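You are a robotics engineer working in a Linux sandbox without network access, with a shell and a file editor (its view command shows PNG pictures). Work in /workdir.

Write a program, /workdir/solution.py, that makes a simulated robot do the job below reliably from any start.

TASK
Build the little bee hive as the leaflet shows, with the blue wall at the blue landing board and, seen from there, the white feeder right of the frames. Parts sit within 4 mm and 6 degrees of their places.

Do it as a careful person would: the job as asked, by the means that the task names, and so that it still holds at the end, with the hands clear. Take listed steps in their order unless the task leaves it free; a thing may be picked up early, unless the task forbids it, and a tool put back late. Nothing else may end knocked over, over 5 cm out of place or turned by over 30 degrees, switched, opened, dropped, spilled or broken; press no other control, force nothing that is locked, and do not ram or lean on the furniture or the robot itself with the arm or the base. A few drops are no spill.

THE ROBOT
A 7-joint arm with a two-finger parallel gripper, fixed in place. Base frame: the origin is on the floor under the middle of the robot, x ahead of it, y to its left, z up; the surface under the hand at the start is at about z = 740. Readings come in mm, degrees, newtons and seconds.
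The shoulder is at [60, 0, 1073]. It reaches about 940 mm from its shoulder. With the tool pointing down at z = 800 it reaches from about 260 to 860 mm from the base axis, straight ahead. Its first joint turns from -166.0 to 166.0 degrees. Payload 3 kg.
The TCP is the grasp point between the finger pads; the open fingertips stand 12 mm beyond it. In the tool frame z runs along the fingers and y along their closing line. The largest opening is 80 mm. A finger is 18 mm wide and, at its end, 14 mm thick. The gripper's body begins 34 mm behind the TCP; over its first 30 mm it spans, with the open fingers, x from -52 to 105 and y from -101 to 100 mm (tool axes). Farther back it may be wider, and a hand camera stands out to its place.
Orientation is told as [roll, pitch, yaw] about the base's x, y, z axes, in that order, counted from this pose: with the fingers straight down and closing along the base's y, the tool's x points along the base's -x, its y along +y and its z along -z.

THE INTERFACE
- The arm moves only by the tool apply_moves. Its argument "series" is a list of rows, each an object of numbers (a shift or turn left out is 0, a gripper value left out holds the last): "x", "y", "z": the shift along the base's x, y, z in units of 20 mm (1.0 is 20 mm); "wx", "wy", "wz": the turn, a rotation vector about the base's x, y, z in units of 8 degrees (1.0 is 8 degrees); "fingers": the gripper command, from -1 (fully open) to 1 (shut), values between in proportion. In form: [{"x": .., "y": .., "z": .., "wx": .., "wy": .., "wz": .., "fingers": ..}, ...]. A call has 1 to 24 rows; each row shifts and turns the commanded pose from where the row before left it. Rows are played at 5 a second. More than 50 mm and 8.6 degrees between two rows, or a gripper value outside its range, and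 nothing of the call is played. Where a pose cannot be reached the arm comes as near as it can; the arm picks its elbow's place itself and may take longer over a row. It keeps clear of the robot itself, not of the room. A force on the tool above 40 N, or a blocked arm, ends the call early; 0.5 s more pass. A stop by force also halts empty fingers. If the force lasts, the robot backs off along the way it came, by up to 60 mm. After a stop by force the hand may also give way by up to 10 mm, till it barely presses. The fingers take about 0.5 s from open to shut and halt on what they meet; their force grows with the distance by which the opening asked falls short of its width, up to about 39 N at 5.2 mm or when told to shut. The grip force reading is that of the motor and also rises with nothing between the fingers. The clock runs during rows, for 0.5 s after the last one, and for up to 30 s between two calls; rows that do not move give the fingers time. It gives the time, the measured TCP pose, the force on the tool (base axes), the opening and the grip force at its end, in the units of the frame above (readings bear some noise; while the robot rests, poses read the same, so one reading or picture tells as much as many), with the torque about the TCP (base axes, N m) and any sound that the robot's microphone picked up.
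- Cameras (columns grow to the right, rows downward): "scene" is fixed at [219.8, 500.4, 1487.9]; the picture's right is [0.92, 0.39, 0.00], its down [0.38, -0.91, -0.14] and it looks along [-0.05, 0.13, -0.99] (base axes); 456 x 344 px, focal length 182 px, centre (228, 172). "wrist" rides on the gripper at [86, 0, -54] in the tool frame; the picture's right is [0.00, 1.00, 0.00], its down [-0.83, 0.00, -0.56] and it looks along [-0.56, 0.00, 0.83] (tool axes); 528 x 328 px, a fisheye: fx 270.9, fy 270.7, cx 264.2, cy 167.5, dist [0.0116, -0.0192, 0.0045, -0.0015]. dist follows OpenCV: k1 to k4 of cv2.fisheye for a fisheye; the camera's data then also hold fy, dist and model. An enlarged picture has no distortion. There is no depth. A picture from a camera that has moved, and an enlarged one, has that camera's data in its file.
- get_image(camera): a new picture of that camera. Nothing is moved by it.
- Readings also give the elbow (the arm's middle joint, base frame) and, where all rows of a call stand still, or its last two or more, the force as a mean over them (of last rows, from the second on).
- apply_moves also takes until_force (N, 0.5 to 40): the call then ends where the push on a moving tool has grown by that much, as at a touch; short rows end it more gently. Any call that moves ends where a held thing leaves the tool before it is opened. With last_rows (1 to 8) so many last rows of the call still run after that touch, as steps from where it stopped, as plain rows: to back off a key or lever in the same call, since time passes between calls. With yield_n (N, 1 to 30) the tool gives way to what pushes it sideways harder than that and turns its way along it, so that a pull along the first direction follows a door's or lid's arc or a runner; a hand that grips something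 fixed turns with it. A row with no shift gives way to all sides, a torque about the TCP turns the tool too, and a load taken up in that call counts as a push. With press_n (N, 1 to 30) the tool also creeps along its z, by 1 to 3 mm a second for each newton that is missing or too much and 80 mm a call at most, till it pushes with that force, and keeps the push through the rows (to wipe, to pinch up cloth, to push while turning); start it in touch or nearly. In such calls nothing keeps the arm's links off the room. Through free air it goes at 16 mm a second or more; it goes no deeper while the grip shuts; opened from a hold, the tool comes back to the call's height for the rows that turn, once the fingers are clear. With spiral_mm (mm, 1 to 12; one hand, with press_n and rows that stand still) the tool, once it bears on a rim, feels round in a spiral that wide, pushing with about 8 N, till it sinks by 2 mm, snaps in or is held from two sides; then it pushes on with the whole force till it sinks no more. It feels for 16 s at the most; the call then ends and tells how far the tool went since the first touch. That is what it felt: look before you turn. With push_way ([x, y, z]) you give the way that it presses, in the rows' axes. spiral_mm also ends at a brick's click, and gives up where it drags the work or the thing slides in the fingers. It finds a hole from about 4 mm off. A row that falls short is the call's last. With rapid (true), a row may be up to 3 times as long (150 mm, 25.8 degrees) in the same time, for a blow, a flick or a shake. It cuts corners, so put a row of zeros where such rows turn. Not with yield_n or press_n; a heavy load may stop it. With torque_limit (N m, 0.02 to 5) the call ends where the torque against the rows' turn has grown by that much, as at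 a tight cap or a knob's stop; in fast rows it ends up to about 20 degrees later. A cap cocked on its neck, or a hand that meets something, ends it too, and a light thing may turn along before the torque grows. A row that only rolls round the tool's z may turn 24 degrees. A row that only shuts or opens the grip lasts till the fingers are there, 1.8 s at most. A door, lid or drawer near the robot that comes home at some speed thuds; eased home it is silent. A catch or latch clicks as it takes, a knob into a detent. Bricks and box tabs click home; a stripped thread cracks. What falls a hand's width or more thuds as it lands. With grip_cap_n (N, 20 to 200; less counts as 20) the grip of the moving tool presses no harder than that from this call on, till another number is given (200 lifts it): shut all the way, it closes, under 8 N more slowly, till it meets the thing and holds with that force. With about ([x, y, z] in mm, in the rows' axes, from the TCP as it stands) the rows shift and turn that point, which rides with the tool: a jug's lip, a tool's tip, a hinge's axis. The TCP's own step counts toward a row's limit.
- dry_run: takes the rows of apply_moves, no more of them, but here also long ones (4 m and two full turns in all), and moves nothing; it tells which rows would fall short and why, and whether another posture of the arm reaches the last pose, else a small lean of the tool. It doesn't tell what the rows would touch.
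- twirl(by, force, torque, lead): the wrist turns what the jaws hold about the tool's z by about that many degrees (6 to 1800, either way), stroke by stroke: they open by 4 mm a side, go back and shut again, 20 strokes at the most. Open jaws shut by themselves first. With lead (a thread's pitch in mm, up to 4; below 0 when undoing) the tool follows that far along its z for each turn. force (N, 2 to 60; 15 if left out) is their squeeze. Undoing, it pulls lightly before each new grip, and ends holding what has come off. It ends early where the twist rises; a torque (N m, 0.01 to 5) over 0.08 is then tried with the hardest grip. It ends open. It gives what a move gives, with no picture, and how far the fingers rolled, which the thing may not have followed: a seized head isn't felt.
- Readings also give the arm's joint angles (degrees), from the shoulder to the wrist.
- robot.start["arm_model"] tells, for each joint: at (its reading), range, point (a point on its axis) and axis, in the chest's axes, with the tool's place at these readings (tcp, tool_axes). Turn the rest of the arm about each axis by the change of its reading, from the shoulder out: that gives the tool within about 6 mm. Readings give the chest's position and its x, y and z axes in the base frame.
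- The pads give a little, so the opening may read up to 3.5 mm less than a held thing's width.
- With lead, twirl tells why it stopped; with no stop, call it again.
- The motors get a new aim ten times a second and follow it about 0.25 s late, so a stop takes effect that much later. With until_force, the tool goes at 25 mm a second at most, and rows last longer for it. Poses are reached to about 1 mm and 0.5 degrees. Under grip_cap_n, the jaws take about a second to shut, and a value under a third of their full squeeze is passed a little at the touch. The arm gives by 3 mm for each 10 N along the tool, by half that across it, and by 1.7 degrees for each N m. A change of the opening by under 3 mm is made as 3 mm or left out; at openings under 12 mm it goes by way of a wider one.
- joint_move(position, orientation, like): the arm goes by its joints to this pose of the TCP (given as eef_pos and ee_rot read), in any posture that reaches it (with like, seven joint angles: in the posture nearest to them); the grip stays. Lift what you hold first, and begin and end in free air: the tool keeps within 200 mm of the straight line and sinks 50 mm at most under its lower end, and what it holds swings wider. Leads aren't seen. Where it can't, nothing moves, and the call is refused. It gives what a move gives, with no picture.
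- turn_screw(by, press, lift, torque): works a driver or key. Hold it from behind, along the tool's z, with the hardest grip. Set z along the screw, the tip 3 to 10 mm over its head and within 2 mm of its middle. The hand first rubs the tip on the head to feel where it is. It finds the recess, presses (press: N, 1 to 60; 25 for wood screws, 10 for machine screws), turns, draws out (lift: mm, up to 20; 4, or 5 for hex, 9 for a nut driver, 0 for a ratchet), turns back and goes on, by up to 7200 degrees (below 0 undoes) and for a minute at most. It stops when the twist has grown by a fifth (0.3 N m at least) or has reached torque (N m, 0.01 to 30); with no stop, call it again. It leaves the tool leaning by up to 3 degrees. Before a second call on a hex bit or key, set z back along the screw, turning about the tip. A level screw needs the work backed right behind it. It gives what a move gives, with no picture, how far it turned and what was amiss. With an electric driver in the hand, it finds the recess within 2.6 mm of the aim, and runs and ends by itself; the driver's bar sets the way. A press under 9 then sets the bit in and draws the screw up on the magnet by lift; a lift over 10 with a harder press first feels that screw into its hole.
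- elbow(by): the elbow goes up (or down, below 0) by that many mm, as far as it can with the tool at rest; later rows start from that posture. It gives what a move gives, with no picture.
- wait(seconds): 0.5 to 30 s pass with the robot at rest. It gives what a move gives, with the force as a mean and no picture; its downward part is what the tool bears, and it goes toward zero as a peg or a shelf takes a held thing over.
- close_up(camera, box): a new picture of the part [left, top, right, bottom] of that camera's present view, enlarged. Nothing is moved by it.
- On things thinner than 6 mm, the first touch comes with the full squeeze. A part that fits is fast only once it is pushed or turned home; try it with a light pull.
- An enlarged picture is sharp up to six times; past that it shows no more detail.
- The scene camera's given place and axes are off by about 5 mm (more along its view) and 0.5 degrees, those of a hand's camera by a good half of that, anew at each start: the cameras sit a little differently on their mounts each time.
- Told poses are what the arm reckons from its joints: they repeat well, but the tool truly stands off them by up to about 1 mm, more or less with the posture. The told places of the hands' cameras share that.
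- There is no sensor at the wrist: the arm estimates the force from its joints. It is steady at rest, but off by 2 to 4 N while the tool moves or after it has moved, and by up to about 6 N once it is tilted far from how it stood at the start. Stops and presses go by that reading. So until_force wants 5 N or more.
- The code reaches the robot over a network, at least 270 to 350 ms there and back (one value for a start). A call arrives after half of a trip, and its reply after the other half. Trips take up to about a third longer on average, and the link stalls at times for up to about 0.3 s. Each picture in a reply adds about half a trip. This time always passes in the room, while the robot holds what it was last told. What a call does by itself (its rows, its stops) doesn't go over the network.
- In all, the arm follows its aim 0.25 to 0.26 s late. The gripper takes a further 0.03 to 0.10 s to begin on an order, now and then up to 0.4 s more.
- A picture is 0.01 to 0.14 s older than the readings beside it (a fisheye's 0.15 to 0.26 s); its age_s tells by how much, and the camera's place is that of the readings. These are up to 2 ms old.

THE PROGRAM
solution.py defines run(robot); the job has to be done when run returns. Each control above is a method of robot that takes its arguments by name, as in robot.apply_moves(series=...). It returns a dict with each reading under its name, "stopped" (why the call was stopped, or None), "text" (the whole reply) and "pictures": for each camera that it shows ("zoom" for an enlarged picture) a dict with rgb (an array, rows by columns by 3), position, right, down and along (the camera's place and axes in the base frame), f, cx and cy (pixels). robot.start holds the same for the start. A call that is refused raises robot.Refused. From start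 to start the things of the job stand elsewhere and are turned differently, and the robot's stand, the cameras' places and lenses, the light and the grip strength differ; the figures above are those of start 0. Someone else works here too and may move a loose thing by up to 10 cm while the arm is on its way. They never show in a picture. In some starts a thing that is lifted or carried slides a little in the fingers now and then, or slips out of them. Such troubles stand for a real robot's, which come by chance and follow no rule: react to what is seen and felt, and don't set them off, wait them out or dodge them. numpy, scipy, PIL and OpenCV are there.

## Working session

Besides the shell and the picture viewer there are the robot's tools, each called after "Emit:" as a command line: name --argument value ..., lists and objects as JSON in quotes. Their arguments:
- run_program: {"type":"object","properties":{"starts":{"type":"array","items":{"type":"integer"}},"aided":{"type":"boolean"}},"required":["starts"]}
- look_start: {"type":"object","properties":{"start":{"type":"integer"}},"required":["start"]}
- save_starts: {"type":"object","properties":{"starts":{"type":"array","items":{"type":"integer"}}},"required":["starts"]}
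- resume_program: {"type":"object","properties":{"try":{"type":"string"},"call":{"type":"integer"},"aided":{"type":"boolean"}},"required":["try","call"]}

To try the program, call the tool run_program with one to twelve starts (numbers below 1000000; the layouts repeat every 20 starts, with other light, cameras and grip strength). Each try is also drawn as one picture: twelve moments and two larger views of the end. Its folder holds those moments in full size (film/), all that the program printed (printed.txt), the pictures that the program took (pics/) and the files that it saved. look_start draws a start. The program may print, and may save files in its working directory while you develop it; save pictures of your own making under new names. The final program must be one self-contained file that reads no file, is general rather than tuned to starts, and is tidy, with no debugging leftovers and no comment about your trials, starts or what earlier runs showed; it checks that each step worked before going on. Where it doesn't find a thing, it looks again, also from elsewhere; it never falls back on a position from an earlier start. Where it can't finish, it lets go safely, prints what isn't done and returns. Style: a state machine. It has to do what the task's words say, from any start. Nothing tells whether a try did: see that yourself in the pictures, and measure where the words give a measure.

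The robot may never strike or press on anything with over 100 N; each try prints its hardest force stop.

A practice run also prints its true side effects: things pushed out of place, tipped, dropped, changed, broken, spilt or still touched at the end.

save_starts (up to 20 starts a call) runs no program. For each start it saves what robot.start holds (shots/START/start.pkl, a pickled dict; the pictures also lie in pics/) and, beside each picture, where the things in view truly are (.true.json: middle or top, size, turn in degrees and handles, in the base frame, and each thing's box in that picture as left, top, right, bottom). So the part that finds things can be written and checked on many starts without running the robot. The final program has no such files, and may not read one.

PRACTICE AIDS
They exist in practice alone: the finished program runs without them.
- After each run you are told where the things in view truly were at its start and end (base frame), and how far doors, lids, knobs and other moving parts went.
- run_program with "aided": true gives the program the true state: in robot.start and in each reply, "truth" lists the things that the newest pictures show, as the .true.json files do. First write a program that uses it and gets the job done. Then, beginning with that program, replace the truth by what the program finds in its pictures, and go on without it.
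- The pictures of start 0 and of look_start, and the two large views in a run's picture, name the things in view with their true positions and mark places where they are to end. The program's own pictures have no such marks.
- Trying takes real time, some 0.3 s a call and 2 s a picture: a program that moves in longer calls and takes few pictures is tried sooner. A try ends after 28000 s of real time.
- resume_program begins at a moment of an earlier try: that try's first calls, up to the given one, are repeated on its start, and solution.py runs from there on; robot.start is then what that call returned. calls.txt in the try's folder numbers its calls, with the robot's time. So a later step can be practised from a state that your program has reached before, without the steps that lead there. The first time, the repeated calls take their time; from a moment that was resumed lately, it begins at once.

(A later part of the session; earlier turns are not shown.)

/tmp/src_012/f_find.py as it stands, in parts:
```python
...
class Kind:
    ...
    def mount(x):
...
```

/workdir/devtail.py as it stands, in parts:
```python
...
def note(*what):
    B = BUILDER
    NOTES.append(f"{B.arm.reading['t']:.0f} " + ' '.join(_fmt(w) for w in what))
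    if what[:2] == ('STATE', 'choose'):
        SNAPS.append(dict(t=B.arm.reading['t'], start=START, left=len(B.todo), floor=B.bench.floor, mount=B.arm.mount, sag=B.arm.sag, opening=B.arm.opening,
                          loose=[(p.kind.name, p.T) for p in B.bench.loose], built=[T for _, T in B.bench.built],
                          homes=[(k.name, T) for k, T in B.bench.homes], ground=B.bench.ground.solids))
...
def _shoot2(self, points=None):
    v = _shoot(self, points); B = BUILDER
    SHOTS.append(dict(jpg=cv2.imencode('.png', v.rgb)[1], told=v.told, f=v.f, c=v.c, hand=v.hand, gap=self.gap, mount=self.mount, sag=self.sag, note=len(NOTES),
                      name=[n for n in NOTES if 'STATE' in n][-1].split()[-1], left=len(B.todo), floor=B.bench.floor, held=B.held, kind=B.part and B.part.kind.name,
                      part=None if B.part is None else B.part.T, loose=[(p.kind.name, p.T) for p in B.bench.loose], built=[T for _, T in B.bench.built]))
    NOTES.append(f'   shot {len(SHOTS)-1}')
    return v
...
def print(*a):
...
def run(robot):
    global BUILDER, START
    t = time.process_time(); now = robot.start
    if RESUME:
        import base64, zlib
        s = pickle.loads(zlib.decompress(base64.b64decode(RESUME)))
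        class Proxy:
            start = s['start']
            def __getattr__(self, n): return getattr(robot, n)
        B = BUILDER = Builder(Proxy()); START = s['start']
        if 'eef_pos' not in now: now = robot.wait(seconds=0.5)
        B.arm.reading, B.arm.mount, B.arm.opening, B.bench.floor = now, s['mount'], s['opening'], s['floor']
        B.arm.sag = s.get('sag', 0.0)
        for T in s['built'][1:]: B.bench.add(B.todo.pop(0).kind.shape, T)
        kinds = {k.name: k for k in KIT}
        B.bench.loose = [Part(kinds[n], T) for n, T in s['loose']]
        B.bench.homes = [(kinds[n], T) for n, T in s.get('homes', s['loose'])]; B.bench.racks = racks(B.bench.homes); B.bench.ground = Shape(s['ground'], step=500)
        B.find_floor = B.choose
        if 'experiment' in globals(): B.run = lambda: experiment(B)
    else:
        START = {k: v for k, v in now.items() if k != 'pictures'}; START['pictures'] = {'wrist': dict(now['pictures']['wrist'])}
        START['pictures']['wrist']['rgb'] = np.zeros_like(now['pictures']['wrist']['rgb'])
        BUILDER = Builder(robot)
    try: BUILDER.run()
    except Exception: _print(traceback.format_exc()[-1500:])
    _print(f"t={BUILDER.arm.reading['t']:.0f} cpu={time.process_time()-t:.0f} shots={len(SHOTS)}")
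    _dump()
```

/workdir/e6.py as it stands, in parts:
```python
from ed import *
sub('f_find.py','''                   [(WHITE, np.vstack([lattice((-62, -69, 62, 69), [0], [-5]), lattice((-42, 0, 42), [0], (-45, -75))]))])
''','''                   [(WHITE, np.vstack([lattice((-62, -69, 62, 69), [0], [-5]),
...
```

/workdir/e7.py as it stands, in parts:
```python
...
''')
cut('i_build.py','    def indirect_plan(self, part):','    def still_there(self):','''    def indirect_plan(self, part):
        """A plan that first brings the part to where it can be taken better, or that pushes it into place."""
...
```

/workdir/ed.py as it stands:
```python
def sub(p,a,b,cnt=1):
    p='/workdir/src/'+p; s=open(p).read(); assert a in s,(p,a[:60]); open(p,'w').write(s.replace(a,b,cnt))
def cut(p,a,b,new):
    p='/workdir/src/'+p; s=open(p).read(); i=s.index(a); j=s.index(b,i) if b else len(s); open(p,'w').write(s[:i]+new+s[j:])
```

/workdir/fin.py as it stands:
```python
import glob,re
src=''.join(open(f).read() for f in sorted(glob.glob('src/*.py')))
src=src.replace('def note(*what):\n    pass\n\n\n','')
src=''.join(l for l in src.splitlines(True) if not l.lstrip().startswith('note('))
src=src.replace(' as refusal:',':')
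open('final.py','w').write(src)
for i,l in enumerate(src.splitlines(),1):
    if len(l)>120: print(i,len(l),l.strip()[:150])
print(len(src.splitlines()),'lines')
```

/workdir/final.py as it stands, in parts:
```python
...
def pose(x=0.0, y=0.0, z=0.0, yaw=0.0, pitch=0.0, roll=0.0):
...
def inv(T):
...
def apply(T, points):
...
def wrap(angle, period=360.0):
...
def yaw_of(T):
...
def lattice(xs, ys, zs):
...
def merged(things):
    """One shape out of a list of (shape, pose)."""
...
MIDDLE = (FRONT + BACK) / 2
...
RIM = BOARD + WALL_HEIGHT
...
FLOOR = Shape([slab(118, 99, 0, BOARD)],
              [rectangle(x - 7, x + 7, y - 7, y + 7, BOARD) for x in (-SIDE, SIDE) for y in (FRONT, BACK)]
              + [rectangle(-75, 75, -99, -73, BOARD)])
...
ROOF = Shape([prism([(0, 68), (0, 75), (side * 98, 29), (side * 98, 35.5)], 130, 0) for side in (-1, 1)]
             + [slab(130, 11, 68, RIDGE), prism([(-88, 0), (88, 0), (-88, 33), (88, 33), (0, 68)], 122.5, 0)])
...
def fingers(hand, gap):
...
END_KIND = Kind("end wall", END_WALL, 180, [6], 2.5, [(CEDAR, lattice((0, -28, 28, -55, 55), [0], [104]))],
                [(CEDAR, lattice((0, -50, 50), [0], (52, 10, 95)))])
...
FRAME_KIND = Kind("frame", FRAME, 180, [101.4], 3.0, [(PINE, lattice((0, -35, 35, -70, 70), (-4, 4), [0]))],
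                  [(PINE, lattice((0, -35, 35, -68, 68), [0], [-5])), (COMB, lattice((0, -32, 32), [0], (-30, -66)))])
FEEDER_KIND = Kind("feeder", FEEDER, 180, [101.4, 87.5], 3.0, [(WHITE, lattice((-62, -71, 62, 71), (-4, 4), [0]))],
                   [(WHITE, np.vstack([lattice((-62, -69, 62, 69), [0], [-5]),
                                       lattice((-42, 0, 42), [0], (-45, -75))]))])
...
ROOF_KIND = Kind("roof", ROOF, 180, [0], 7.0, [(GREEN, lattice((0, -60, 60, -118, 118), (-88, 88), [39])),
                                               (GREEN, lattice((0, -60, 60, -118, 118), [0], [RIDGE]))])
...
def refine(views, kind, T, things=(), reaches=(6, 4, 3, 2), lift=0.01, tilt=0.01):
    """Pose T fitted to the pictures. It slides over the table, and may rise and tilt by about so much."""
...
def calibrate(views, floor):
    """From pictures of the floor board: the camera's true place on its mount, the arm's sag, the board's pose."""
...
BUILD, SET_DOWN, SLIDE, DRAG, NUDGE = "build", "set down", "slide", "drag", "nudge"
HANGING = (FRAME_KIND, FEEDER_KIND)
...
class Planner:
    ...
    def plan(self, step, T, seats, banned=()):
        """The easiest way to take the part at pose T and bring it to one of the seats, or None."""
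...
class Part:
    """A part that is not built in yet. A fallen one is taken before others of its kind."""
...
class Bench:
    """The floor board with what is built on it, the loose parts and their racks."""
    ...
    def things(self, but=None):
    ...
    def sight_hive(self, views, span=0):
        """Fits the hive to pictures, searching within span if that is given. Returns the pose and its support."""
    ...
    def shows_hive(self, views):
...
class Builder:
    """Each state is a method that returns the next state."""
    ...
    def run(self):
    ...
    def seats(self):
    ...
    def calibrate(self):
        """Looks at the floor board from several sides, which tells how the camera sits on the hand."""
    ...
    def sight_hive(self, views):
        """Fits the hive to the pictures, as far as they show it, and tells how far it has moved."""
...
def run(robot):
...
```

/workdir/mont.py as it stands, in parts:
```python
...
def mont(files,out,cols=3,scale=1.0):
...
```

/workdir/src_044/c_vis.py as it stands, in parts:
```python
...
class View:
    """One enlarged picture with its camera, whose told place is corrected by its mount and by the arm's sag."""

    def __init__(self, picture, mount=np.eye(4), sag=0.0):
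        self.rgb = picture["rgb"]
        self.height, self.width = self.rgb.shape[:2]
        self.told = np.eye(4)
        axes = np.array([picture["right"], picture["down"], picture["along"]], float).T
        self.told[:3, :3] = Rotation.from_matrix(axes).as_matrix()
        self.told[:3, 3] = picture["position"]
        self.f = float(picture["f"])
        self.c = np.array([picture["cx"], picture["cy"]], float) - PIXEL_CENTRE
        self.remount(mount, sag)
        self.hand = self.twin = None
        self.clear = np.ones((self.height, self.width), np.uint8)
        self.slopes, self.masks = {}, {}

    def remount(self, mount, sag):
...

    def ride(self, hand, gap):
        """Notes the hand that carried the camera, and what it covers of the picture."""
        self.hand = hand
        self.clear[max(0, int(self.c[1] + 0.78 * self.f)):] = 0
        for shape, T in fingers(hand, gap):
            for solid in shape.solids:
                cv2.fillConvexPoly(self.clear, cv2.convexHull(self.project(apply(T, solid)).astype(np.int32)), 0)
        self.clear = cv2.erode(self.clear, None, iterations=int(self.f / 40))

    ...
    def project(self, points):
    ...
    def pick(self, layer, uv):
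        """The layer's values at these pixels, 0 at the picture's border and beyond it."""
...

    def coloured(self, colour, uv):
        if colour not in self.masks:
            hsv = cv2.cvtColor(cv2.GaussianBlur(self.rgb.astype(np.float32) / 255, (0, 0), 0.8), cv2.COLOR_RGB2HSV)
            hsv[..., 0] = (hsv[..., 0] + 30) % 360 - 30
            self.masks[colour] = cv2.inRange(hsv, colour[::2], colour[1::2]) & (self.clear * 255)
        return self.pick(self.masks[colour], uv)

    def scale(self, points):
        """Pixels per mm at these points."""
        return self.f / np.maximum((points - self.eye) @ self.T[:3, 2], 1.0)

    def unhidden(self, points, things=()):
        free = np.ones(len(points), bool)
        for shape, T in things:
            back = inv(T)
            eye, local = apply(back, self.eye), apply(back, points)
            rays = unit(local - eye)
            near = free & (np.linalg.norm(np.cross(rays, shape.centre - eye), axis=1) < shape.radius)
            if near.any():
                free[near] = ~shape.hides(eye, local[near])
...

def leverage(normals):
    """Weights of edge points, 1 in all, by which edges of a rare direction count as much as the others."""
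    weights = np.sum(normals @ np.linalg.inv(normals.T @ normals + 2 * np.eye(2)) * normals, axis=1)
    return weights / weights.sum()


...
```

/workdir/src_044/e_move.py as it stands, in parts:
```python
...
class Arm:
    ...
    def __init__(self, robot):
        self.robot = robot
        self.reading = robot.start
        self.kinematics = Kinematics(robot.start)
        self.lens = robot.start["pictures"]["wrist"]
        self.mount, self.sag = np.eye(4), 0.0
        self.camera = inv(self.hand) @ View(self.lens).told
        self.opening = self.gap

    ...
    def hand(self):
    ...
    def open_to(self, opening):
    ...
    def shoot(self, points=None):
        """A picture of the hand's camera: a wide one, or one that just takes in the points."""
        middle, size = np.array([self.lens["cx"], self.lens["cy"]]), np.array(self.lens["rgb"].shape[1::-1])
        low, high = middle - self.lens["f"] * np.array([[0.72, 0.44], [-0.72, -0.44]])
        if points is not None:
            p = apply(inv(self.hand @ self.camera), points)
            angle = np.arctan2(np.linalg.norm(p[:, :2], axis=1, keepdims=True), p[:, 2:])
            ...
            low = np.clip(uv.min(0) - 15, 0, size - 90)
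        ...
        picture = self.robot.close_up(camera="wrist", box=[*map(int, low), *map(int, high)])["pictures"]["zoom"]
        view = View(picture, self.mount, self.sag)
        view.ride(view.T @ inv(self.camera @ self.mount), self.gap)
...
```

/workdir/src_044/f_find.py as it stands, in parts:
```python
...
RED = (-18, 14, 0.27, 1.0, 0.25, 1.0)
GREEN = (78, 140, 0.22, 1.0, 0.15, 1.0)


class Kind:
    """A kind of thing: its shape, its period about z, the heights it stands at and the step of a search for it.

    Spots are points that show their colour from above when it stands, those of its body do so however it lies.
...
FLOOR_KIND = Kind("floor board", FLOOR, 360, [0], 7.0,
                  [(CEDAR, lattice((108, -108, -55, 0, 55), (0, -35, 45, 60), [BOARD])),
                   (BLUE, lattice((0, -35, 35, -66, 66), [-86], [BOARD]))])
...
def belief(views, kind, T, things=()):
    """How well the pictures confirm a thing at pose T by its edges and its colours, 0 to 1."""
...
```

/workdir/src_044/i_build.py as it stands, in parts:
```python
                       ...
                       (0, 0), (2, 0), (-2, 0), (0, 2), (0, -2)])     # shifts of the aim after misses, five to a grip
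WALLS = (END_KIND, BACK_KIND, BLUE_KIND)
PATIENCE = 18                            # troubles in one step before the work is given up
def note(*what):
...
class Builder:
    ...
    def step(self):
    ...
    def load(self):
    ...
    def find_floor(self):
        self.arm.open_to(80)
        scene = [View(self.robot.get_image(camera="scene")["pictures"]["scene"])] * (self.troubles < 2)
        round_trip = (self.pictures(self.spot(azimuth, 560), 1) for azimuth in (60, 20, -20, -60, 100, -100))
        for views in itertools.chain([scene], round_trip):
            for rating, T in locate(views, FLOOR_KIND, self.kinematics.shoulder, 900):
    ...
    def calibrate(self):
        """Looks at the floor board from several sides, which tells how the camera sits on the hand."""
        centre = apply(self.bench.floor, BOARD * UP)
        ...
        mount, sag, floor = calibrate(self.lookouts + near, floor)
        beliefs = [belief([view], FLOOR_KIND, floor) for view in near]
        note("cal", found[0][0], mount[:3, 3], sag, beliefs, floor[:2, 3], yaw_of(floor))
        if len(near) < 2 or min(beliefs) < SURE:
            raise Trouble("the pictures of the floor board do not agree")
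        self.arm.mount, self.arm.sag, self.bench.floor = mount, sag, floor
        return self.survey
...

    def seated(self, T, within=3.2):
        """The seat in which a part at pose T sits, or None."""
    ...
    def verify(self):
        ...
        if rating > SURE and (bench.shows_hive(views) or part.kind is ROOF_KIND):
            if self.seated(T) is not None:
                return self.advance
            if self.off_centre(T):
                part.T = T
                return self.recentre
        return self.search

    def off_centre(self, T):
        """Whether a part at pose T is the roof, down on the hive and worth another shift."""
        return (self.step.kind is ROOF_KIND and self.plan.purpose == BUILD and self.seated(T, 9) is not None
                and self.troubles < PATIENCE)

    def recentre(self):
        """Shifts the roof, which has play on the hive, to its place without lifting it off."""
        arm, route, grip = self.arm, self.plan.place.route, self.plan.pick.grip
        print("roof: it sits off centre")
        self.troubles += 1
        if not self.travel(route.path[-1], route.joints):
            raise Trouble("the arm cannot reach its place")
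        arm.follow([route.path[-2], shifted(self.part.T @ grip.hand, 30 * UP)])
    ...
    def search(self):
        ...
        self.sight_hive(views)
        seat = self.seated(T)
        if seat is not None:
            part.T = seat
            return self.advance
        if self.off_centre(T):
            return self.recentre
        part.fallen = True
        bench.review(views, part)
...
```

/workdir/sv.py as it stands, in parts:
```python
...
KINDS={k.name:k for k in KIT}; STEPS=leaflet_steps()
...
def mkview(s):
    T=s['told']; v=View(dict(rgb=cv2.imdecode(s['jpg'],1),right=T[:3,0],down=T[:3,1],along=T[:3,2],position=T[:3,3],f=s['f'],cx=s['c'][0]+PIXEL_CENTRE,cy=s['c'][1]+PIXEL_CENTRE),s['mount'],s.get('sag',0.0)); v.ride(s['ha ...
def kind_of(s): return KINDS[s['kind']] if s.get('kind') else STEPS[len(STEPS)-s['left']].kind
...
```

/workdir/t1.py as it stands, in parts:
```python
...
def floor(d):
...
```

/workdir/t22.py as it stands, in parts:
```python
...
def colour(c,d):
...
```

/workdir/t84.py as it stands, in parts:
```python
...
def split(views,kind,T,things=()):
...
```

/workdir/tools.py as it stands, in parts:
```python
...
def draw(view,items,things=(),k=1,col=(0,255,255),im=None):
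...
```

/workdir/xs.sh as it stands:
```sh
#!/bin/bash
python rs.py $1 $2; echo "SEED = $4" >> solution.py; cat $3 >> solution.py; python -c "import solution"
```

View /workdir/pics/m.png

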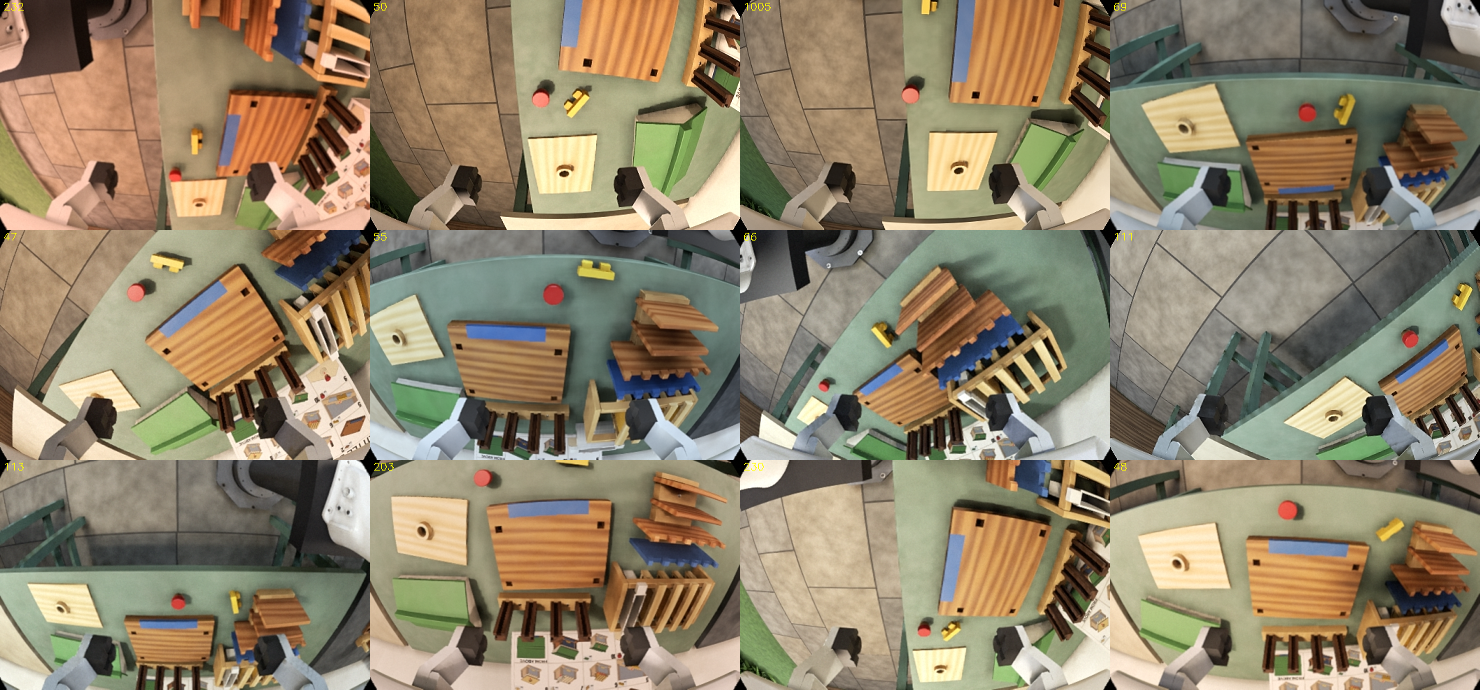

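```bash
cd /workdir && python - <<'E'
from ed import *
sub('c_vis.py',"def __init__(self, picture, mount=np.eye(4), sag=0.0):","def __init__(self, picture, mount=np.eye(4), sag=0.0, gains=1.0):")
sub('c_vis.py',"""        self.remount(mount, sag)
        self.hand""","""        self.remount(mount, sag)
        self.balance(gains)
        self.hand""")
sub('c_vis.py',"        self.slopes, self.masks = {}, {}\n","        self.slopes = {}\n")
sub('c_vis.py',"""    def ride(self, hand, gap):""","""    def balance(self, gains):
        self.gains, self.masks = np.float32(gains), {}

    def ride(self, hand, gap):""")
cut('c_vis.py',"    def coloured(self, colour, uv):","    def scale(self, points):",'''    def coloured(self, colour, uv):
        """Which of the pixels show the colour: with the white balance or, as overexposed ones do, without it."""
        if colour not in self.masks:
            soft = cv2.GaussianBlur(self.rgb.astype(np.float32) / 255, (0, 0), 0.8)
            mask = np.zeros_like(self.clear)
            for picture in (soft, np.minimum(soft * self.gains, 1)):
                hsv = cv2.cvtColor(picture, cv2.COLOR_RGB2HSV)
                hsv[..., 0] = (hsv[..., 0] + 30) % 360 - 30
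                mask |= cv2.inRange(hsv, colour[::2], colour[1::2])
            self.masks[colour] = mask & self.clear
        return self.pick(self.masks[colour], uv)

    def tints(self, points):
        """Red, green and blue at those of the points that fall into the picture."""
        uv = self.project(points).round().astype(int)
        uv = uv[((uv >= 0) & (uv < [self.width, self.height])).all(1)]
        return self.rgb[uv[:, 1], uv[:, 0]]

''')
sub('c_vis.py',"""def leverage(normals):""",'''def white_balance(views, patches, tint):
    """The gains of red, green and blue under which some patches of points, taken together, show their usual tint."""
    seen = [np.median(np.vstack([view.tints(points) for view in views]), axis=0) + 1 for points in patches]
    gains = tint / np.prod(seen, axis=0) ** (1 / len(seen))
    return np.clip(gains / gains.mean(), 0.7, 1.3)


def leverage(normals):''')
sub('f_find.py',"GREEN = (78, 140, 0.22, 1.0, 0.15, 1.0)\n","""GREEN = (78, 140, 0.22, 1.0, 0.15, 1.0)

# Red, green and blue of the fingers' white shanks, and of the floor board's wood and paint taken together.
SHANK_TINT, FLOOR_TINT = np.array([1.03, 1.0, 0.97]), np.array([1.06, 1.0, 0.905])
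SHANK = lattice([-10], (14, 16, 18), (22, 24, 26))
""")
sub('e_move.py',"self.mount, self.sag = np.eye(4), 0.0","self.mount, self.sag, self.gains = np.eye(4), 0.0, 1.0")
sub('e_move.py',"View(picture, self.mount, self.sag)","View(picture, self.mount, self.sag, self.gains)")
sub('i_build.py',"""        self.arm.open_to(80)
        scene =""","""        self.arm.open_to(80)
        view = self.arm.shoot()
        self.arm.gains = white_balance([view], [apply(T, SHANK) for _, T in fingers(view.hand, 80)], SHANK_TINT)
        scene =""")
sub('i_build.py','''which tells how the camera sits on the hand."""''','''which tells how the camera sits and how it tints things."""''')
sub('i_build.py',"""        beliefs = [belief([view], FLOOR_KIND, floor) for view in near]
        note("cal", found[0][0], mount[:3, 3], sag, beliefs, floor[:2, 3], yaw_of(floor))""","""        gains = white_balance(self.lookouts + near, [apply(floor, p) for _, p in FLOOR_KIND.spots], FLOOR_TINT)
        for view in self.lookouts + near:
            view.balance(gains)
        beliefs = [belief([view], FLOOR_KIND, floor) for view in near]
        note("cal", found[0][0], mount[:3, 3], sag, beliefs, floor[:2, 3], yaw_of(floor), self.arm.gains, gains)""")
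sub('i_build.py',"self.arm.mount, self.arm.sag, self.bench.floor = mount, sag, floor","self.arm.mount, self.arm.sag, self.arm.gains, self.bench.floor = mount, sag, gains, floor")
E
sed -i "s/mount=B.arm.mount, sag=B.arm.sag, opening/mount=B.arm.mount, sag=B.arm.sag, gains=B.arm.gains, opening/; s/mount=self.mount, sag=self.sag, note/mount=self.mount, sag=self.sag, gains=self.gains, note/; s/B.arm.sag = s.get('sag', 0.0)/B.arm.sag, B.arm.gains = s.get('sag', 0.0), s.get('gains', 1.0)/" devtail.py
sed -i "s/s.get('sag',0.0)); v.ride/s.get('sag',0.0),s.get('gains',1.0)); v.ride/" sv.py
cat > t90.py <<'E'
from sv import *
D=pickle.load(open('col.pkl','rb')); ims=[]; G=[]
for n in D:
    s=D[n]['first'][0]; v=mkview(dict(s,mount=np.eye(4),sag=0)); P=[apply(T,SHANK) for _,T in fingers(v.hand,80)]
    G.append(white_balance([v],P,SHANK_TINT))
    if n in (232,55,50,0,110,66):
        print(n,G[-1]); im=np.ascontiguousarray(v.rgb[:,:,::-1]).copy()
        for p in v.project(np.vstack(P)): cv2.circle(im,(int(p[0]),int(p[1])),1,(0,0,255),-1)
        ims.append(im[280:])
print(np.median(G,0),np.std(G,0)); mont(ims,'pics/m.png',3,0.9)
E
python t90.py
```

```text
0 [1.02 1.   0.98]
50 [0.92 1.   1.08]
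55 [1.09 0.99 0.91]
66 [1.06 0.99 0.95]
110 [1.03 1.01 0.97]
232 [0.86 1.03 1.12]
[1.   1.   1.01] [0.04 0.01 0.05]
```

View /workdir/pics/m.png

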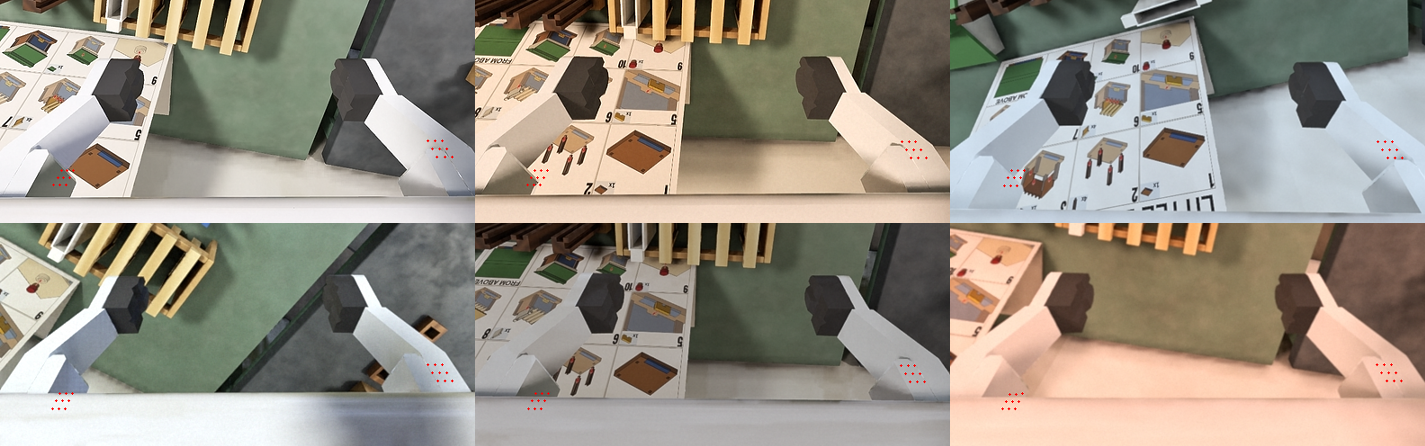

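```bash
cd /workdir && python - <<'E'
from ed import *
sub('f_find.py',"SHANK = lattice([-10], (14, 16, 18), (22, 24, 26))","SHANK = lattice([0], (15, 17, 19), (20, 23, 26))")
E
python t90.py; python rs0.py 232 "Builder.choose = lambda self: None" && python -c "import solution"
```

```text
0 [1.04 1.01 0.94]
50 [0.92 0.99 1.09]
55 [1.09 0.99 0.91]
66 [1.07 0.99 0.94]
110 [1.01 1.   0.99]
232 [0.84 1.02 1.14]
[1. 1. 1.] [0.04 0.01 0.04]
2205 solution.py
```

View /workdir/pics/m.png

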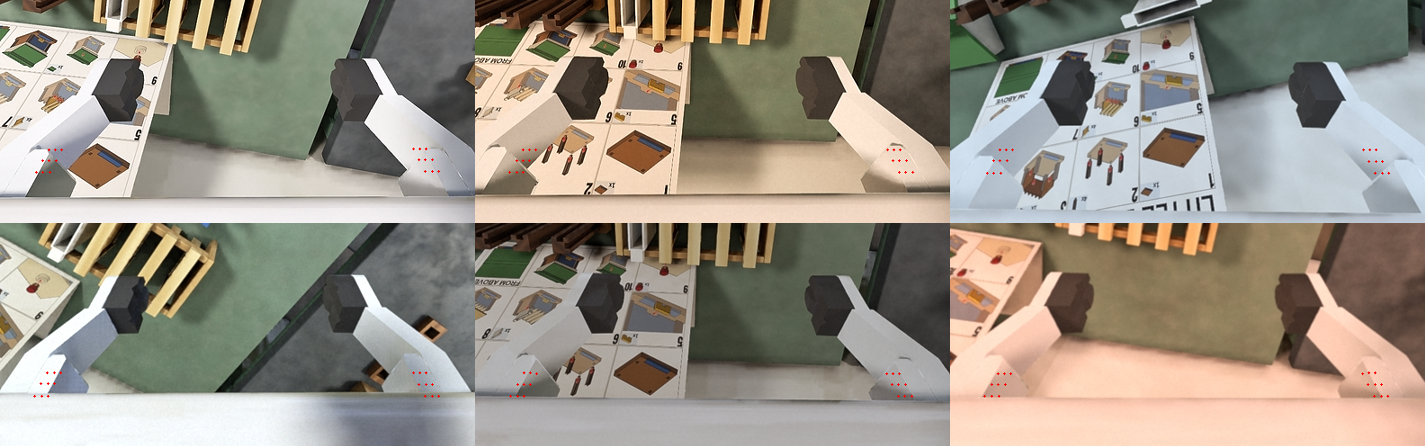

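Emit:
resume_program --try "044_start232" --call 1

```text
start 232: the program ran to its end; ended at 157 s after 60 calls; force stops 0; side effects: none; picture: runs/050_start232/film.png
truly, at the start (base frame, mm): hive floor board middle [327.0, 606.0, 752.0], turned 0.0 degrees; corner post middle [210.0, 743.0, 807.0], turned 0.0 degrees; corner post middle [270.0, 743.0, 807.0], turned 90.0 degrees; corner post middle [330.0, 743.0, 807.0], turned 0.0 degrees; corner post middle [390.0, 743.0, 807.0], turned 90.0 degrees; end wall middle [20.0, 434.0, 798.0], turned 0.0 degrees; end wall middle [20.0, 480.0, 798.0], turned 0.0 degrees; notched wall middle [20.0, 526.0, 798.0], turned 0.0 degrees; entrance wall middle [20.0, 572.0, 798.0], turned 0.0 degrees; comb frame middle [-84.0, 703.0, 796.0], turned 0.0 degrees; comb frame middle [-37.0, 703.0, 796.0], turned 0.0 degrees; comb frame middle [10.0, 703.0, 796.0], turned 0.0 degrees; comb frame middle [57.0, 703.0, 796.0], turned 0.0 degrees; syrup feeder middle [104.0, 703.0, 798.0], turned 0.0 degrees; entrance block middle [331.0, 450.0, 752.0], turned 2.0 degrees; crown board middle [598.0, 470.0, 751.0], turned 4.0 degrees
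truly, at the end (base frame, mm): hive floor board middle [327.0, 606.0, 752.0], turned 0.0 degrees; corner post middle [210.0, 743.0, 807.0], turned 0.0 degrees; corner post middle [270.0, 743.0, 807.0], turned 90.0 degrees; corner post middle [330.0, 743.0, 807.0], turned 0.0 degrees; corner post middle [390.0, 743.0, 807.0], turned 90.0 degrees; end wall middle [20.0, 434.0, 798.0], turned 0.0 degrees; end wall middle [20.0, 480.0, 798.0], turned 0.0 degrees; notched wall middle [20.0, 526.0, 798.0], turned 0.0 degrees; entrance wall middle [20.0, 572.0, 798.0], turned 0.0 degrees; comb frame middle [-84.0, 703.0, 796.0], turned 0.0 degrees; comb frame middle [-37.0, 703.0, 796.0], turned 0.0 degrees; comb frame middle [10.0, 703.0, 796.0], turned 0.0 degrees; comb frame middle [57.0, 703.0, 796.0], turned 0.0 degrees; syrup feeder middle [104.0, 703.0, 798.0], turned 0.0 degrees; entrance block middle [331.0, 450.0, 752.0], turned 2.0 degrees; crown board middle [598.0, 470.0, 751.0], turned 4.0 degrees
t=157 cpu=56 shots=29
```

```bash
cd /workdir && grep -v "STATE" runs/050*/notes.txt | tr '\n' '~' | sed 's/~   shot \([0-9]*\)/ #\1/g' | tr '~' '\n' | cut -c1-150; for d in runs/0{25,31,34}*; do [ -f $d/notes.txt ] && echo -n "$(basename $d):$(awk '/STATE choose/{print $1; exit}' $d/notes.txt) "; done
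```

```text
   shot 0
2 floor 0.91 [328.19,609.35] #1 #2 #3 #4 #5 #6
28 cal 0.91 [1.29,1.75,-3.26] 0.19 [0.91,0.84,0.74] [326.13,605.57] -0.39 [0.81,1.01,1.18] [0.83,1.04,1.14]
28 hint roof 0.85 [609.47,702.32] #7 #8
37 examined roof 0.88 [609.71,702.45,740.] 4.9
37 hint crown board 0.92 [597.2,470.49]
37 leg [47.22,13.22,0.95,99.22,-1.24,85.79,-88.75] #9 #10
50 examined crown board 0.85 [597.07,470.57,740.] 3.66
50 hint blue wall 0.75 [19.09,571.96] #11 #12
57 examined blue wall 0.77 [19.53,571.69,746.] -0.05
57 hint notched wall 0.68 [18.97,525.88]
57 examined notched wall 0.81 [19.47,525.79,746.] -0.08
57 hint end wall 0.63 [19.45,434.61] #13 #14
78 examined end wall 0.72 [19.38,479.18,746.] 0.19
78 hint end wall 0.61 [19.35,479.86]
78 examined end wall 0.53 [19.47,433.39,746.] 0.05
78 hint feeder 0.68 [103.02,702.63] #15 #16
98 examined feeder 0.73 [102.79,702.5,841.4] 90.09
98 hint frame 0.85 [-84.18,702.54] #17 #18
108 examined frame 0.66 [-84.88,702.33,841.4] 89.93
108 hint frame 0.72 [56.03,702.69]
108 examined frame 0.7 [55.95,702.49,841.4] 89.97
108 hint frame 0.71 [9.17,702.65] #19 #20
116 examined frame 0.79 [9.13,702.46,841.4] 90.05
116 hint frame 0.35 [125.28,691.13]
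116 examined frame 0.26 [126.32,692.04,841.4] 89.39 #21 #22
122 examined frame 0.23 [126.38,691.69,841.4] 90.1
122 hint frame 0.31 [-38.05,702.64]
122 examined frame 0.67 [-37.82,702.35,841.4] 90.07
122 hint post 0.84 [268.69,743.07] #23 #24
138 examined post 0.81 [268.79,742.83,764.] 90.54
138 hint post 0.77 [209.,742.97]
138 examined post 0.8 [209.73,742.97,764.] -1.02
138 hint post 0.68 [388.59,744.02] #25 #26
146 examined post 0.81 [328.9,743.25,764.] 0.2
146 hint post 0.66 [328.47,742.59]
146 examined post 0.73 [388.6,743.1,764.] 91.47
146 hint entrance block 0.72 [330.35,451.09] #27 #28
157 examined entrance block 0.88 [330.11,450.03,740.] 2.35
157 hint plug 0.86 [440.79,399.23]
157 examined plug 0.8 [440.7,398.41,740.] 0.
025_start61:129 025_start62:143 025_start63:169 025_start64:150 025_start65:141 025_start66:182 025_start67:209 025_start68:133 025_start89:142 025_start90:149 025_start97:176 025_start99:131 031_start100:177 031_start109:143 031_start110:142 031_start111:180 031_start112:167 031_start113:146 031_start114:142 031_start115:150 031_start116:142 031_start117:157 031_start118:174 031_start119:156 
```

```bash
cd /workdir && cat > t91.py <<'E'
from sv import *
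import os
D=pickle.load(open('col.pkl','rb')); ids=[n for n in D if n>=55 and n!=232][::2]+[2,5,48,49,50]
casts={'none':(1,1,1),'cool':(0.82,1,1.1),'green':(0.87,1.05,0.9),'warm':(1.2,1,0.88),'purple':(1.05,0.87,1.05)}
R={c:{} for c in casts}; X=[]
for n in ids:
    S=pickle.load(open(D[n]['dir']+'/shots.pkl','rb')); pre=[s for s in S if s['name'] in('calibrate','survey')]; ref=[s for s in S if s['name'] not in('calibrate','survey','find_floor')]
    if not ref: continue
    ref=ref[0]; items=[(KINDS[k],T) for k,T in ref['loose']]; floor=ref['floor']; things=[(FLOOR,floor)]+[(k.shape,T) for k,T in items]
    for c,g in casts.items():
        V=[mkview(dict(s,mount=ref['mount'],sag=ref.get('sag',0))) for s in pre]
        for v in V: v.rgb=np.clip(v.rgb*np.array(g),0,255).astype(np.uint8)
        cal=[v for v,s in zip(V,pre) if s['name']=='calibrate']; sur=V[len(cal):]
        g0=white_balance(cal[:1],[apply(T,SHANK) for _,T in fingers(cal[0].hand,80)],SHANK_TINT); cal[2].balance(g0)
        R[c].setdefault('floor0',[]).append(belief([cal[2]],FLOOR_KIND,floor))
        gains=white_balance(cal,[apply(floor,p) for _,p in FLOOR_KIND.spots],FLOOR_TINT)
        for v in V: v.balance(gains)
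        for k,T in items:
            others=[t for t in things if t[1] is not T]; ctr=apply(T,k.shape.centre)
            pairs=[sur[i:i+2] for i in range(0,len(sur)-1,2)]; vs=min(pairs,key=lambda p:sum(np.linalg.norm(v.project(ctr)-[v.width/2,v.height/2])/v.f for v in p))
            R[c].setdefault(k.name,[]).append(belief(vs,k,T,others))
            if k in HANGING and c=='none':
                o=FEEDER_KIND if k is FRAME_KIND else FRAME_KIND; X.append((o is FEEDER_KIND,belief(vs,o,refine(vs,o,T,others),others),n))
for c in casts: print(c,' '.join(f'{k[:6]}:{np.min(v):.2f}/{np.median(v):.2f}' for k,v in R[c].items()))
X=np.array(X); print('frame as feeder',np.sort(X[X[:,0]==1,1])[-5:],'feeder as frame',np.sort(X[X[:,0]==0,1])[-5:])
E
time python t91.py
```

```text
none floor0:0.90/0.91 roof:0.23/0.88 crown :0.70/0.85 blue w:0.72/0.82 notche:0.71/0.84 end wa:0.59/0.78 feeder:0.74/0.93 frame:0.00/0.76 post:0.00/0.88 entran:0.70/0.83 plug:0.61/0.75
cool floor0:0.89/0.91 roof:0.23/0.89 crown :0.58/0.84 blue w:0.72/0.82 notche:0.71/0.84 end wa:0.59/0.78 feeder:0.74/0.93 frame:0.00/0.76 post:0.00/0.88 entran:0.69/0.85 plug:0.51/0.75
green floor0:0.90/0.91 roof:0.23/0.89 crown :0.55/0.84 blue w:0.72/0.82 notche:0.71/0.84 end wa:0.59/0.78 feeder:0.74/0.93 frame:0.00/0.76 post:0.00/0.88 entran:0.70/0.84 plug:0.63/0.75
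warm floor0:0.89/0.91 roof:0.24/0.89 crown :0.72/0.86 blue w:0.72/0.83 notche:0.71/0.84 end wa:0.59/0.77 feeder:0.74/0.93 frame:0.01/0.77 post:0.00/0.88 entran:0.70/0.83 plug:0.40/0.73
purple floor0:0.90/0.91 roof:0.23/0.89 crown :0.60/0.82 blue w:0.72/0.83 notche:0.72/0.84 end wa:0.59/0.77 feeder:0.74/0.93 frame:0.00/0.76 post:0.00/0.88 entran:0.42/0.82 plug:0.60/0.75
frame as feeder [0.24 0.25 0.25 0.28 0.29] feeder as frame [0.44 0.45 0.45 0.45 0.46]
real	2m48.143s
user	2m48.890s
sys	0m2.941s
```

```bash
cd /workdir && ls runs/044_start235/film | head -20; cat > t92.py <<'E'
from sv import *
s0=pickle.load(open('shots/232/start.pkl','rb')); CAM=inv(pose(*s0['eef_pos'],*s0['ee_rot'][::-1]))@View(s0['pictures']['wrist']).told
def views_of(d,which,mount=np.eye(4),sag=0,gap=80):
    F=sorted(glob.glob(d+'/pics/*_zoom.json'),key=lambda f:int(f.split('/')[-1].split('_')[0])); out=[]
    for i in which:
        p=json.load(open(F[i])); p['rgb']=cv2.imread(F[i][:-4]+'png')[:,:,::-1].copy(); v=View(p,mount,sag); v.ride(v.T@inv(CAM@mount),gap); out.append(v)
    return out
TR={225:(354,455,-2,353,469),226:(473,445,-49,484,454),227:(559,364,-48,570,374),228:(418,-354,-93,432,-355),229:(439,-352,95,425,-353),230:(338,458,-4,339,475),231:(628,206,-45,638,217),233:(453,-438,-89,469,-440),234:(287,536,2,285,551),235:(434,-418,-93,447,-422),236:(357,532,-2,360,547)}
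if __name__=='__main__':
  ims=[]
  for n,(x,y,a,rx,ry) in TR.items():
    d=f'runs/044_start{n}'; V=views_of(d,range(6)); F=pose(x,y,740,a); mount,sag,f0=calibrate(V,F)
    B=Bench(); B.floor=F
    for st in STEPS[:-1]: B.built.append((st.kind.shape,st.seats[0]))
    B.hive=merged(B.built)
    pre=views_of(d,[-5,-4,-3,-2],mount,sag,22); last=views_of(d,[-1],mount,sag)
    rel=lambda T:apply(inv(F),T[:3,3])[:2]
    seat=F@STEPS[-1].seats[0]; fl=[B.sight_hive([v]) for v in pre[-2:]]
    B.loose=[Part(ROOF_KIND,seat)]; T=refine(last,ROOF_KIND,seat,[],lift=1.5); B.loose[0].T=T; h,r=B.sight_hive(last)
    print(n,'true',apply(inv(seat),[rx,ry,0])[:2],'roof seen',apply(inv(seat),T[:3,3]),'floor0',rel(f0),'floor pre',[(rel(f),round(s,2)) for f,s in fl][-1],'last',B.shows_hive(last),rel(h),round(r,2))
    if n in(235,233,228): ims.append(draw(last[0],[(ROOF,T),(B.hive,h)],[(ROOF,T)]))
  mont(ims,'pics/m.png',3,0.9)
E
python t92.py
```

```text
00_0s.png
01_35s.png
02_81s.png
03_159s.png
04_220s.png
05_305s.png
06_425s.png
07_595s.png
08_781s.png
09_964s.png
10_1127s.png
11_1315s.png
225 true [-1.49 -1.04] roof seen [-0.88 -1.68 -1.36] floor0 [0.25 0.2 ] floor pre (array([-0.17,  1.09]), np.float64(0.01)) last False [0. 0.] 0.0
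226 true [ 0.42 -0.79] roof seen [ 0.08 -1.26 -1.24] floor0 [1.26 0.84] floor pre (array([ 0.11, -0.48]), np.float64(0.01)) last False [0. 0.] 0.0
227 true [-0.07 -0.13] roof seen [-0.09 -0.3  -1.46] floor0 [ 0.19 -1.59] floor pre (array([-0.  , -0.06]), np.float64(0.01)) last False [0. 0.] 0.0
228 true [ 0.27 -0.97] roof seen [-0.48 -1.11 -1.36] floor0 [-0.76 -0.74] floor pre (array([-0.  , -0.01]), np.float64(0.01)) last False [0. 0.] 0.0
229 true [ 0.22 -0.97] roof seen [ 1.  -1.3 -1.4] floor0 [ 1.44 -0.37] floor pre (array([ 0., -0.]), np.float64(0.01)) last False [ 0. -0.] 0.0
230 true [-0.19  2.03] roof seen [-0.38  1.95 -1.39] floor0 [0.08 0.43] floor pre (array([ 0.06, -0.76]), np.float64(0.03)) last False [0. 0.] 0.0
231 true [-0.71 -0.15] roof seen [-1.88  0.06 -1.38] floor0 [ 0.25 -1.55] floor pre (array([-0.09,  0.19]), np.float64(0.01)) last False [0. 0.] 0.0
233 true [2.28 0.96] roof seen [ 2.59 -0.09 -1.22] floor0 [ 0.7  -0.06] floor pre (array([0.29, 2.5 ]), np.float64(0.05)) last False [0. 0.] 0.0
234 true [-1.48  0.06] roof seen [-1.51 -0.3  -1.87] floor0 [ 0.45 -1.76] floor pre (array([ 0.  , -0.78]), np.float64(0.01)) last False [0. 0.] 0.0
235 true [ 3.31 -1.81] roof seen [ 3.59 -1.44 -1.16] floor0 [ 0.65 -0.22] floor pre (array([-0.01, -0.01]), np.float64(0.01)) last False [0. 0.] 0.0
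236 true [2.47 0.1 ] roof seen [ 2.63  0.59 -1.14] floor0 [0.7  0.38] floor pre (array([ 0.  , -0.05]), np.float64(0.01)) last False [0. 0.] 0.0
```

View /workdir/pics/m.png

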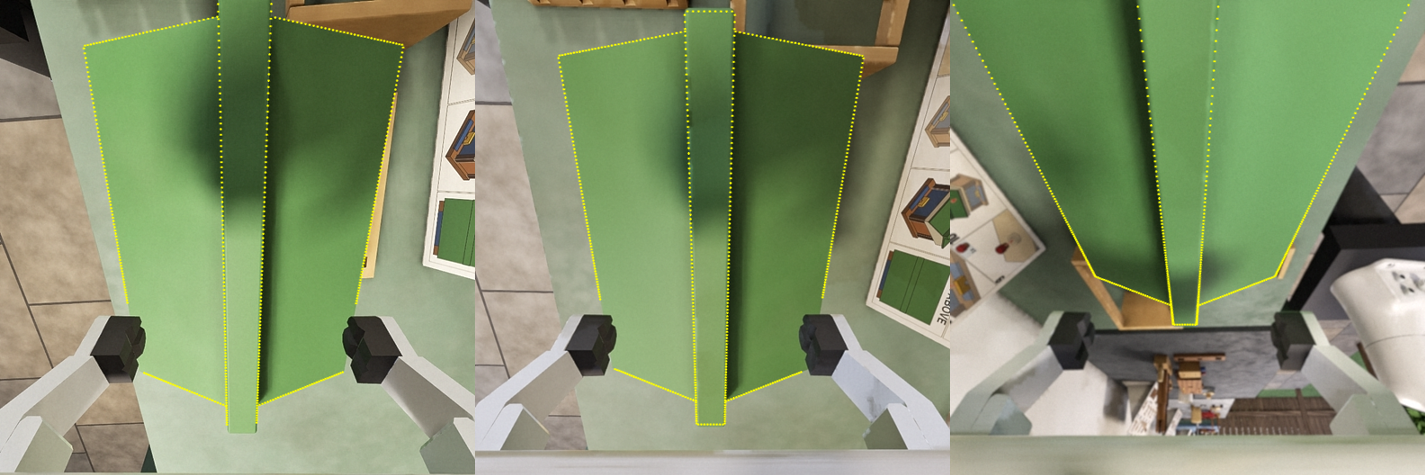

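```bash
cd /workdir && cat > t93.py <<'E'
import glob,re,numpy as np,collections
R=collections.defaultdict(list)
for f in sorted(glob.glob('runs/0[23][0-9]_start*/notes.txt')):
    if int(f[5:8])<22: continue
    L=open(f).read().splitlines(); kind=None
    for i,l in enumerate(L):
        m=re.match(r'\d+ plan (.*?) (build|set down|slide|drag|nudge) ',l)
        if m: kind=m[1]
        m=re.match(r'\d+ verify \w+ (\S+) \[(.*?)\] (\S+)',l)
        if m and 'advance' in ''.join(L[i+1:i+2]): R[kind].append([float(x) for x in m[2].split(',')]+[float(m[3])])
np.set_printoptions(precision=1,suppress=True,linewidth=200)
for k,v in R.items():
    v=np.array(v); h=np.hypot(v[:,0],v[:,1]); print(k,len(v),'mean',v[:,:3].mean(0),'sd',v[:,:3].std(0),'worst horiz',np.sort(h)[-6:])
E
python t93.py
```

```text
post 102 mean [ 0.4  0.1 -1.7] sd [0.5 0.5 0.5] worst horiz [1.3 1.3 1.3 1.4 1.5 1.6]
notched wall 29 mean [ 0.  -0.   0.3] sd [0.4 0.4 0.3] worst horiz [0.7 0.8 0.8 0.9 1.  1.2]
blue wall 29 mean [-0.   0.1  0.4] sd [0.3 0.5 0.3] worst horiz [0.9 0.9 0.9 0.9 1.1 1.1]
entrance block 17 mean [0.1 0.3 0.5] sd [0.3 0.4 1. ] worst horiz [0.6 0.6 0.7 0.9 0.9 1.2]
feeder 28 mean [-0.3  0.1  0.1] sd [0.6 0.3 0.6] worst horiz [1.  1.  1.  1.2 1.3 1.3]
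end wall 43 mean [-0.1  0.   1.4] sd [0.5 0.3 0.5] worst horiz [0.9 0.9 1.  1.2 1.3 1.4]
frame 96 mean [-0.2  0.1  1.2] sd [0.7 0.3 0.9] worst horiz [1.4 1.4 1.4 1.5 1.7 2.6]
plug 16 mean [-0.1  0.  -0.8] sd [0.5 0.4 0.4] worst horiz [0.6 0.6 0.6 0.8 1.2 1.5]
None 1 mean [ 0.2  1.  -1.1] sd [0. 0. 0.] worst horiz [1.]
roof 14 mean [ 0.3 -0.2 -1.3] sd [0.8 0.4 0.2] worst horiz [0.9 1.  1.  1.6 1.6 1.7]
```

```bash
cd /workdir && cat > t94.py <<'E'
from sv import *
import re
out=[]
for f in sorted(glob.glob('runs/0[23][0-9]_start*/notes.txt')):
    if int(f[5:8])<22: continue
    L=open(f).read().splitlines(); kind=None
    for i,l in enumerate(L):
        m=re.match(r'\d+ plan (.*?) (build|set down|slide|drag|nudge) ',l)
        if m: kind=m[1]
        m=re.match(r'\d+ seek (\S+) \[(.*?)\] (\S+)',l)
        if m and kind=='crown board' and 'advance' in ''.join(L[i+1:i+4]):
            S=pickle.load(open(f[:-9]+'shots.pkl','rb')); s=next((s for s in S if s['note']>i+3),None)
            if s: out.append([*(apply(inv(s['floor']),[float(x) for x in m[2].split(',')])-[0,MIDDLE,RIM]),wrap(float(m[3])-yaw_of(s['floor']),180)])
v=np.array(out); print(len(v),v.mean(0),v.std(0),np.sort(np.hypot(v[:,0],v[:,1]))[-8:],np.abs(v[:,3]).max())
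E
python t94.py
```

```text
26 [ 0.02  0.19  0.08 -0.05] [0.7  0.57 0.26 0.3 ] [1.04 1.06 1.08 1.09 1.26 1.67 1.7  2.05] 0.9836335312746769
```

```bash
cd /workdir && python - <<'E'
from ed import *
sub('i_build.py',"""            if self.seated(T) is not None:
                return self.advance
            if self.off_centre(T):
                part.T = T
                return self.recentre
        return self.search
""","""            if self.off_centre(T):
                part.T = T
                return self.recentre
            if self.seated(T) is not None:
                return self.advance
        return self.search
""")
cut('i_build.py',"    def off_centre(self, T):","    def recentre(self):",'''    def off_centre(self, T):
        """Whether a part at pose T is the roof, down on the hive and worth a shift, as a small offset is at first."""
        return (self.step.kind is ROOF_KIND and self.plan.purpose == BUILD and self.seated(T, 9) is not None
                and self.seated(T, min(2.4 + 0.4 * self.misses[NUDGE], SEATED)) is None and self.troubles < PATIENCE)

''')
sub('i_build.py',"""        print("roof: it sits off centre")
        self.troubles += 1
""","""        print("roof: it sits off centre")
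        self.troubles += 1
        self.misses[NUDGE] += 1
""")
sub('i_build.py',"def seated(self, T, within=3.2):","def seated(self, T, within=SEATED):")
sub('i_build.py',"WALLS = (END_KIND","SEATED = 3.2                             # how far from its seat a part may be seen\nWALLS = (END_KIND")
sub('i_build.py',"""        seat = self.seated(T)
        if seat is not None:
            part.T = seat
            return self.advance
        if self.off_centre(T):
            return self.recentre
""","""        if self.off_centre(T):
            return self.recentre
        seat = self.seated(T)
        if seat is not None:
            part.T = seat
            return self.advance
""")
E
python fin.py; grep -n "roof" runs/0*/printed.txt | grep "off centre"; grep -n -A25 "sits off centre" $(grep -l "off centre" runs/0*/notes.txt | xargs grep -l "roof: it sits" | head -1) | cut -c1-140 | head -40
```

```text
2120 lines
runs/030_start90/printed.txt:1:roof: it sits off centre
runs/034_start202/printed.txt:1:roof: it sits off centre
7:1058 PRINT roof: it sits off centre
8-1073 gap False 21.8 [1.27,0.39] [1.6,3.3,4.1]
9-1075 STATE lower
10-1076 slide False 3.82 [-0.2,2.2,-3.6] [-0.29,0.08,-0.08]
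11-1079 seat True -0.18 [0.7,1.8,-0.6] [-0.06,0.05,0.04]
12-1079 STATE release
13-1084 STATE verify
14-   shot 1
15-1084 verify False 0.83 [0.2,0.98,-1.08] -0.4
16-1084 STATE advance
17-1084 STATE withdraw
18-1086 STATE report
19-1086 PRINT The hive is built.
```

```bash
cd /workdir && cat > x_roof.py <<'E'


def experiment(B):
    stray = B.stray
    B.stray = lambda: stray() + B.bench.floor[:3, :3] @ [[2.8, -1.0, 0], [-1.0, 2.6, 0]][SEED]
    Builder.run(B)
E
./xs.sh 031_start115 1 x_roof.py 0
```

```text
2207 solution.py
/workdir/runs/031_start115 1156.5
636 1151.0 s apply_moves
637 1152.3 s apply_moves
638 1153.8 s apply_moves
639 1155.2 s apply_moves
640 1156.5 s apply_moves
641 1156.8 s close_up
642 1159.4 s apply_moves
643 1161.5 s joint_move
```

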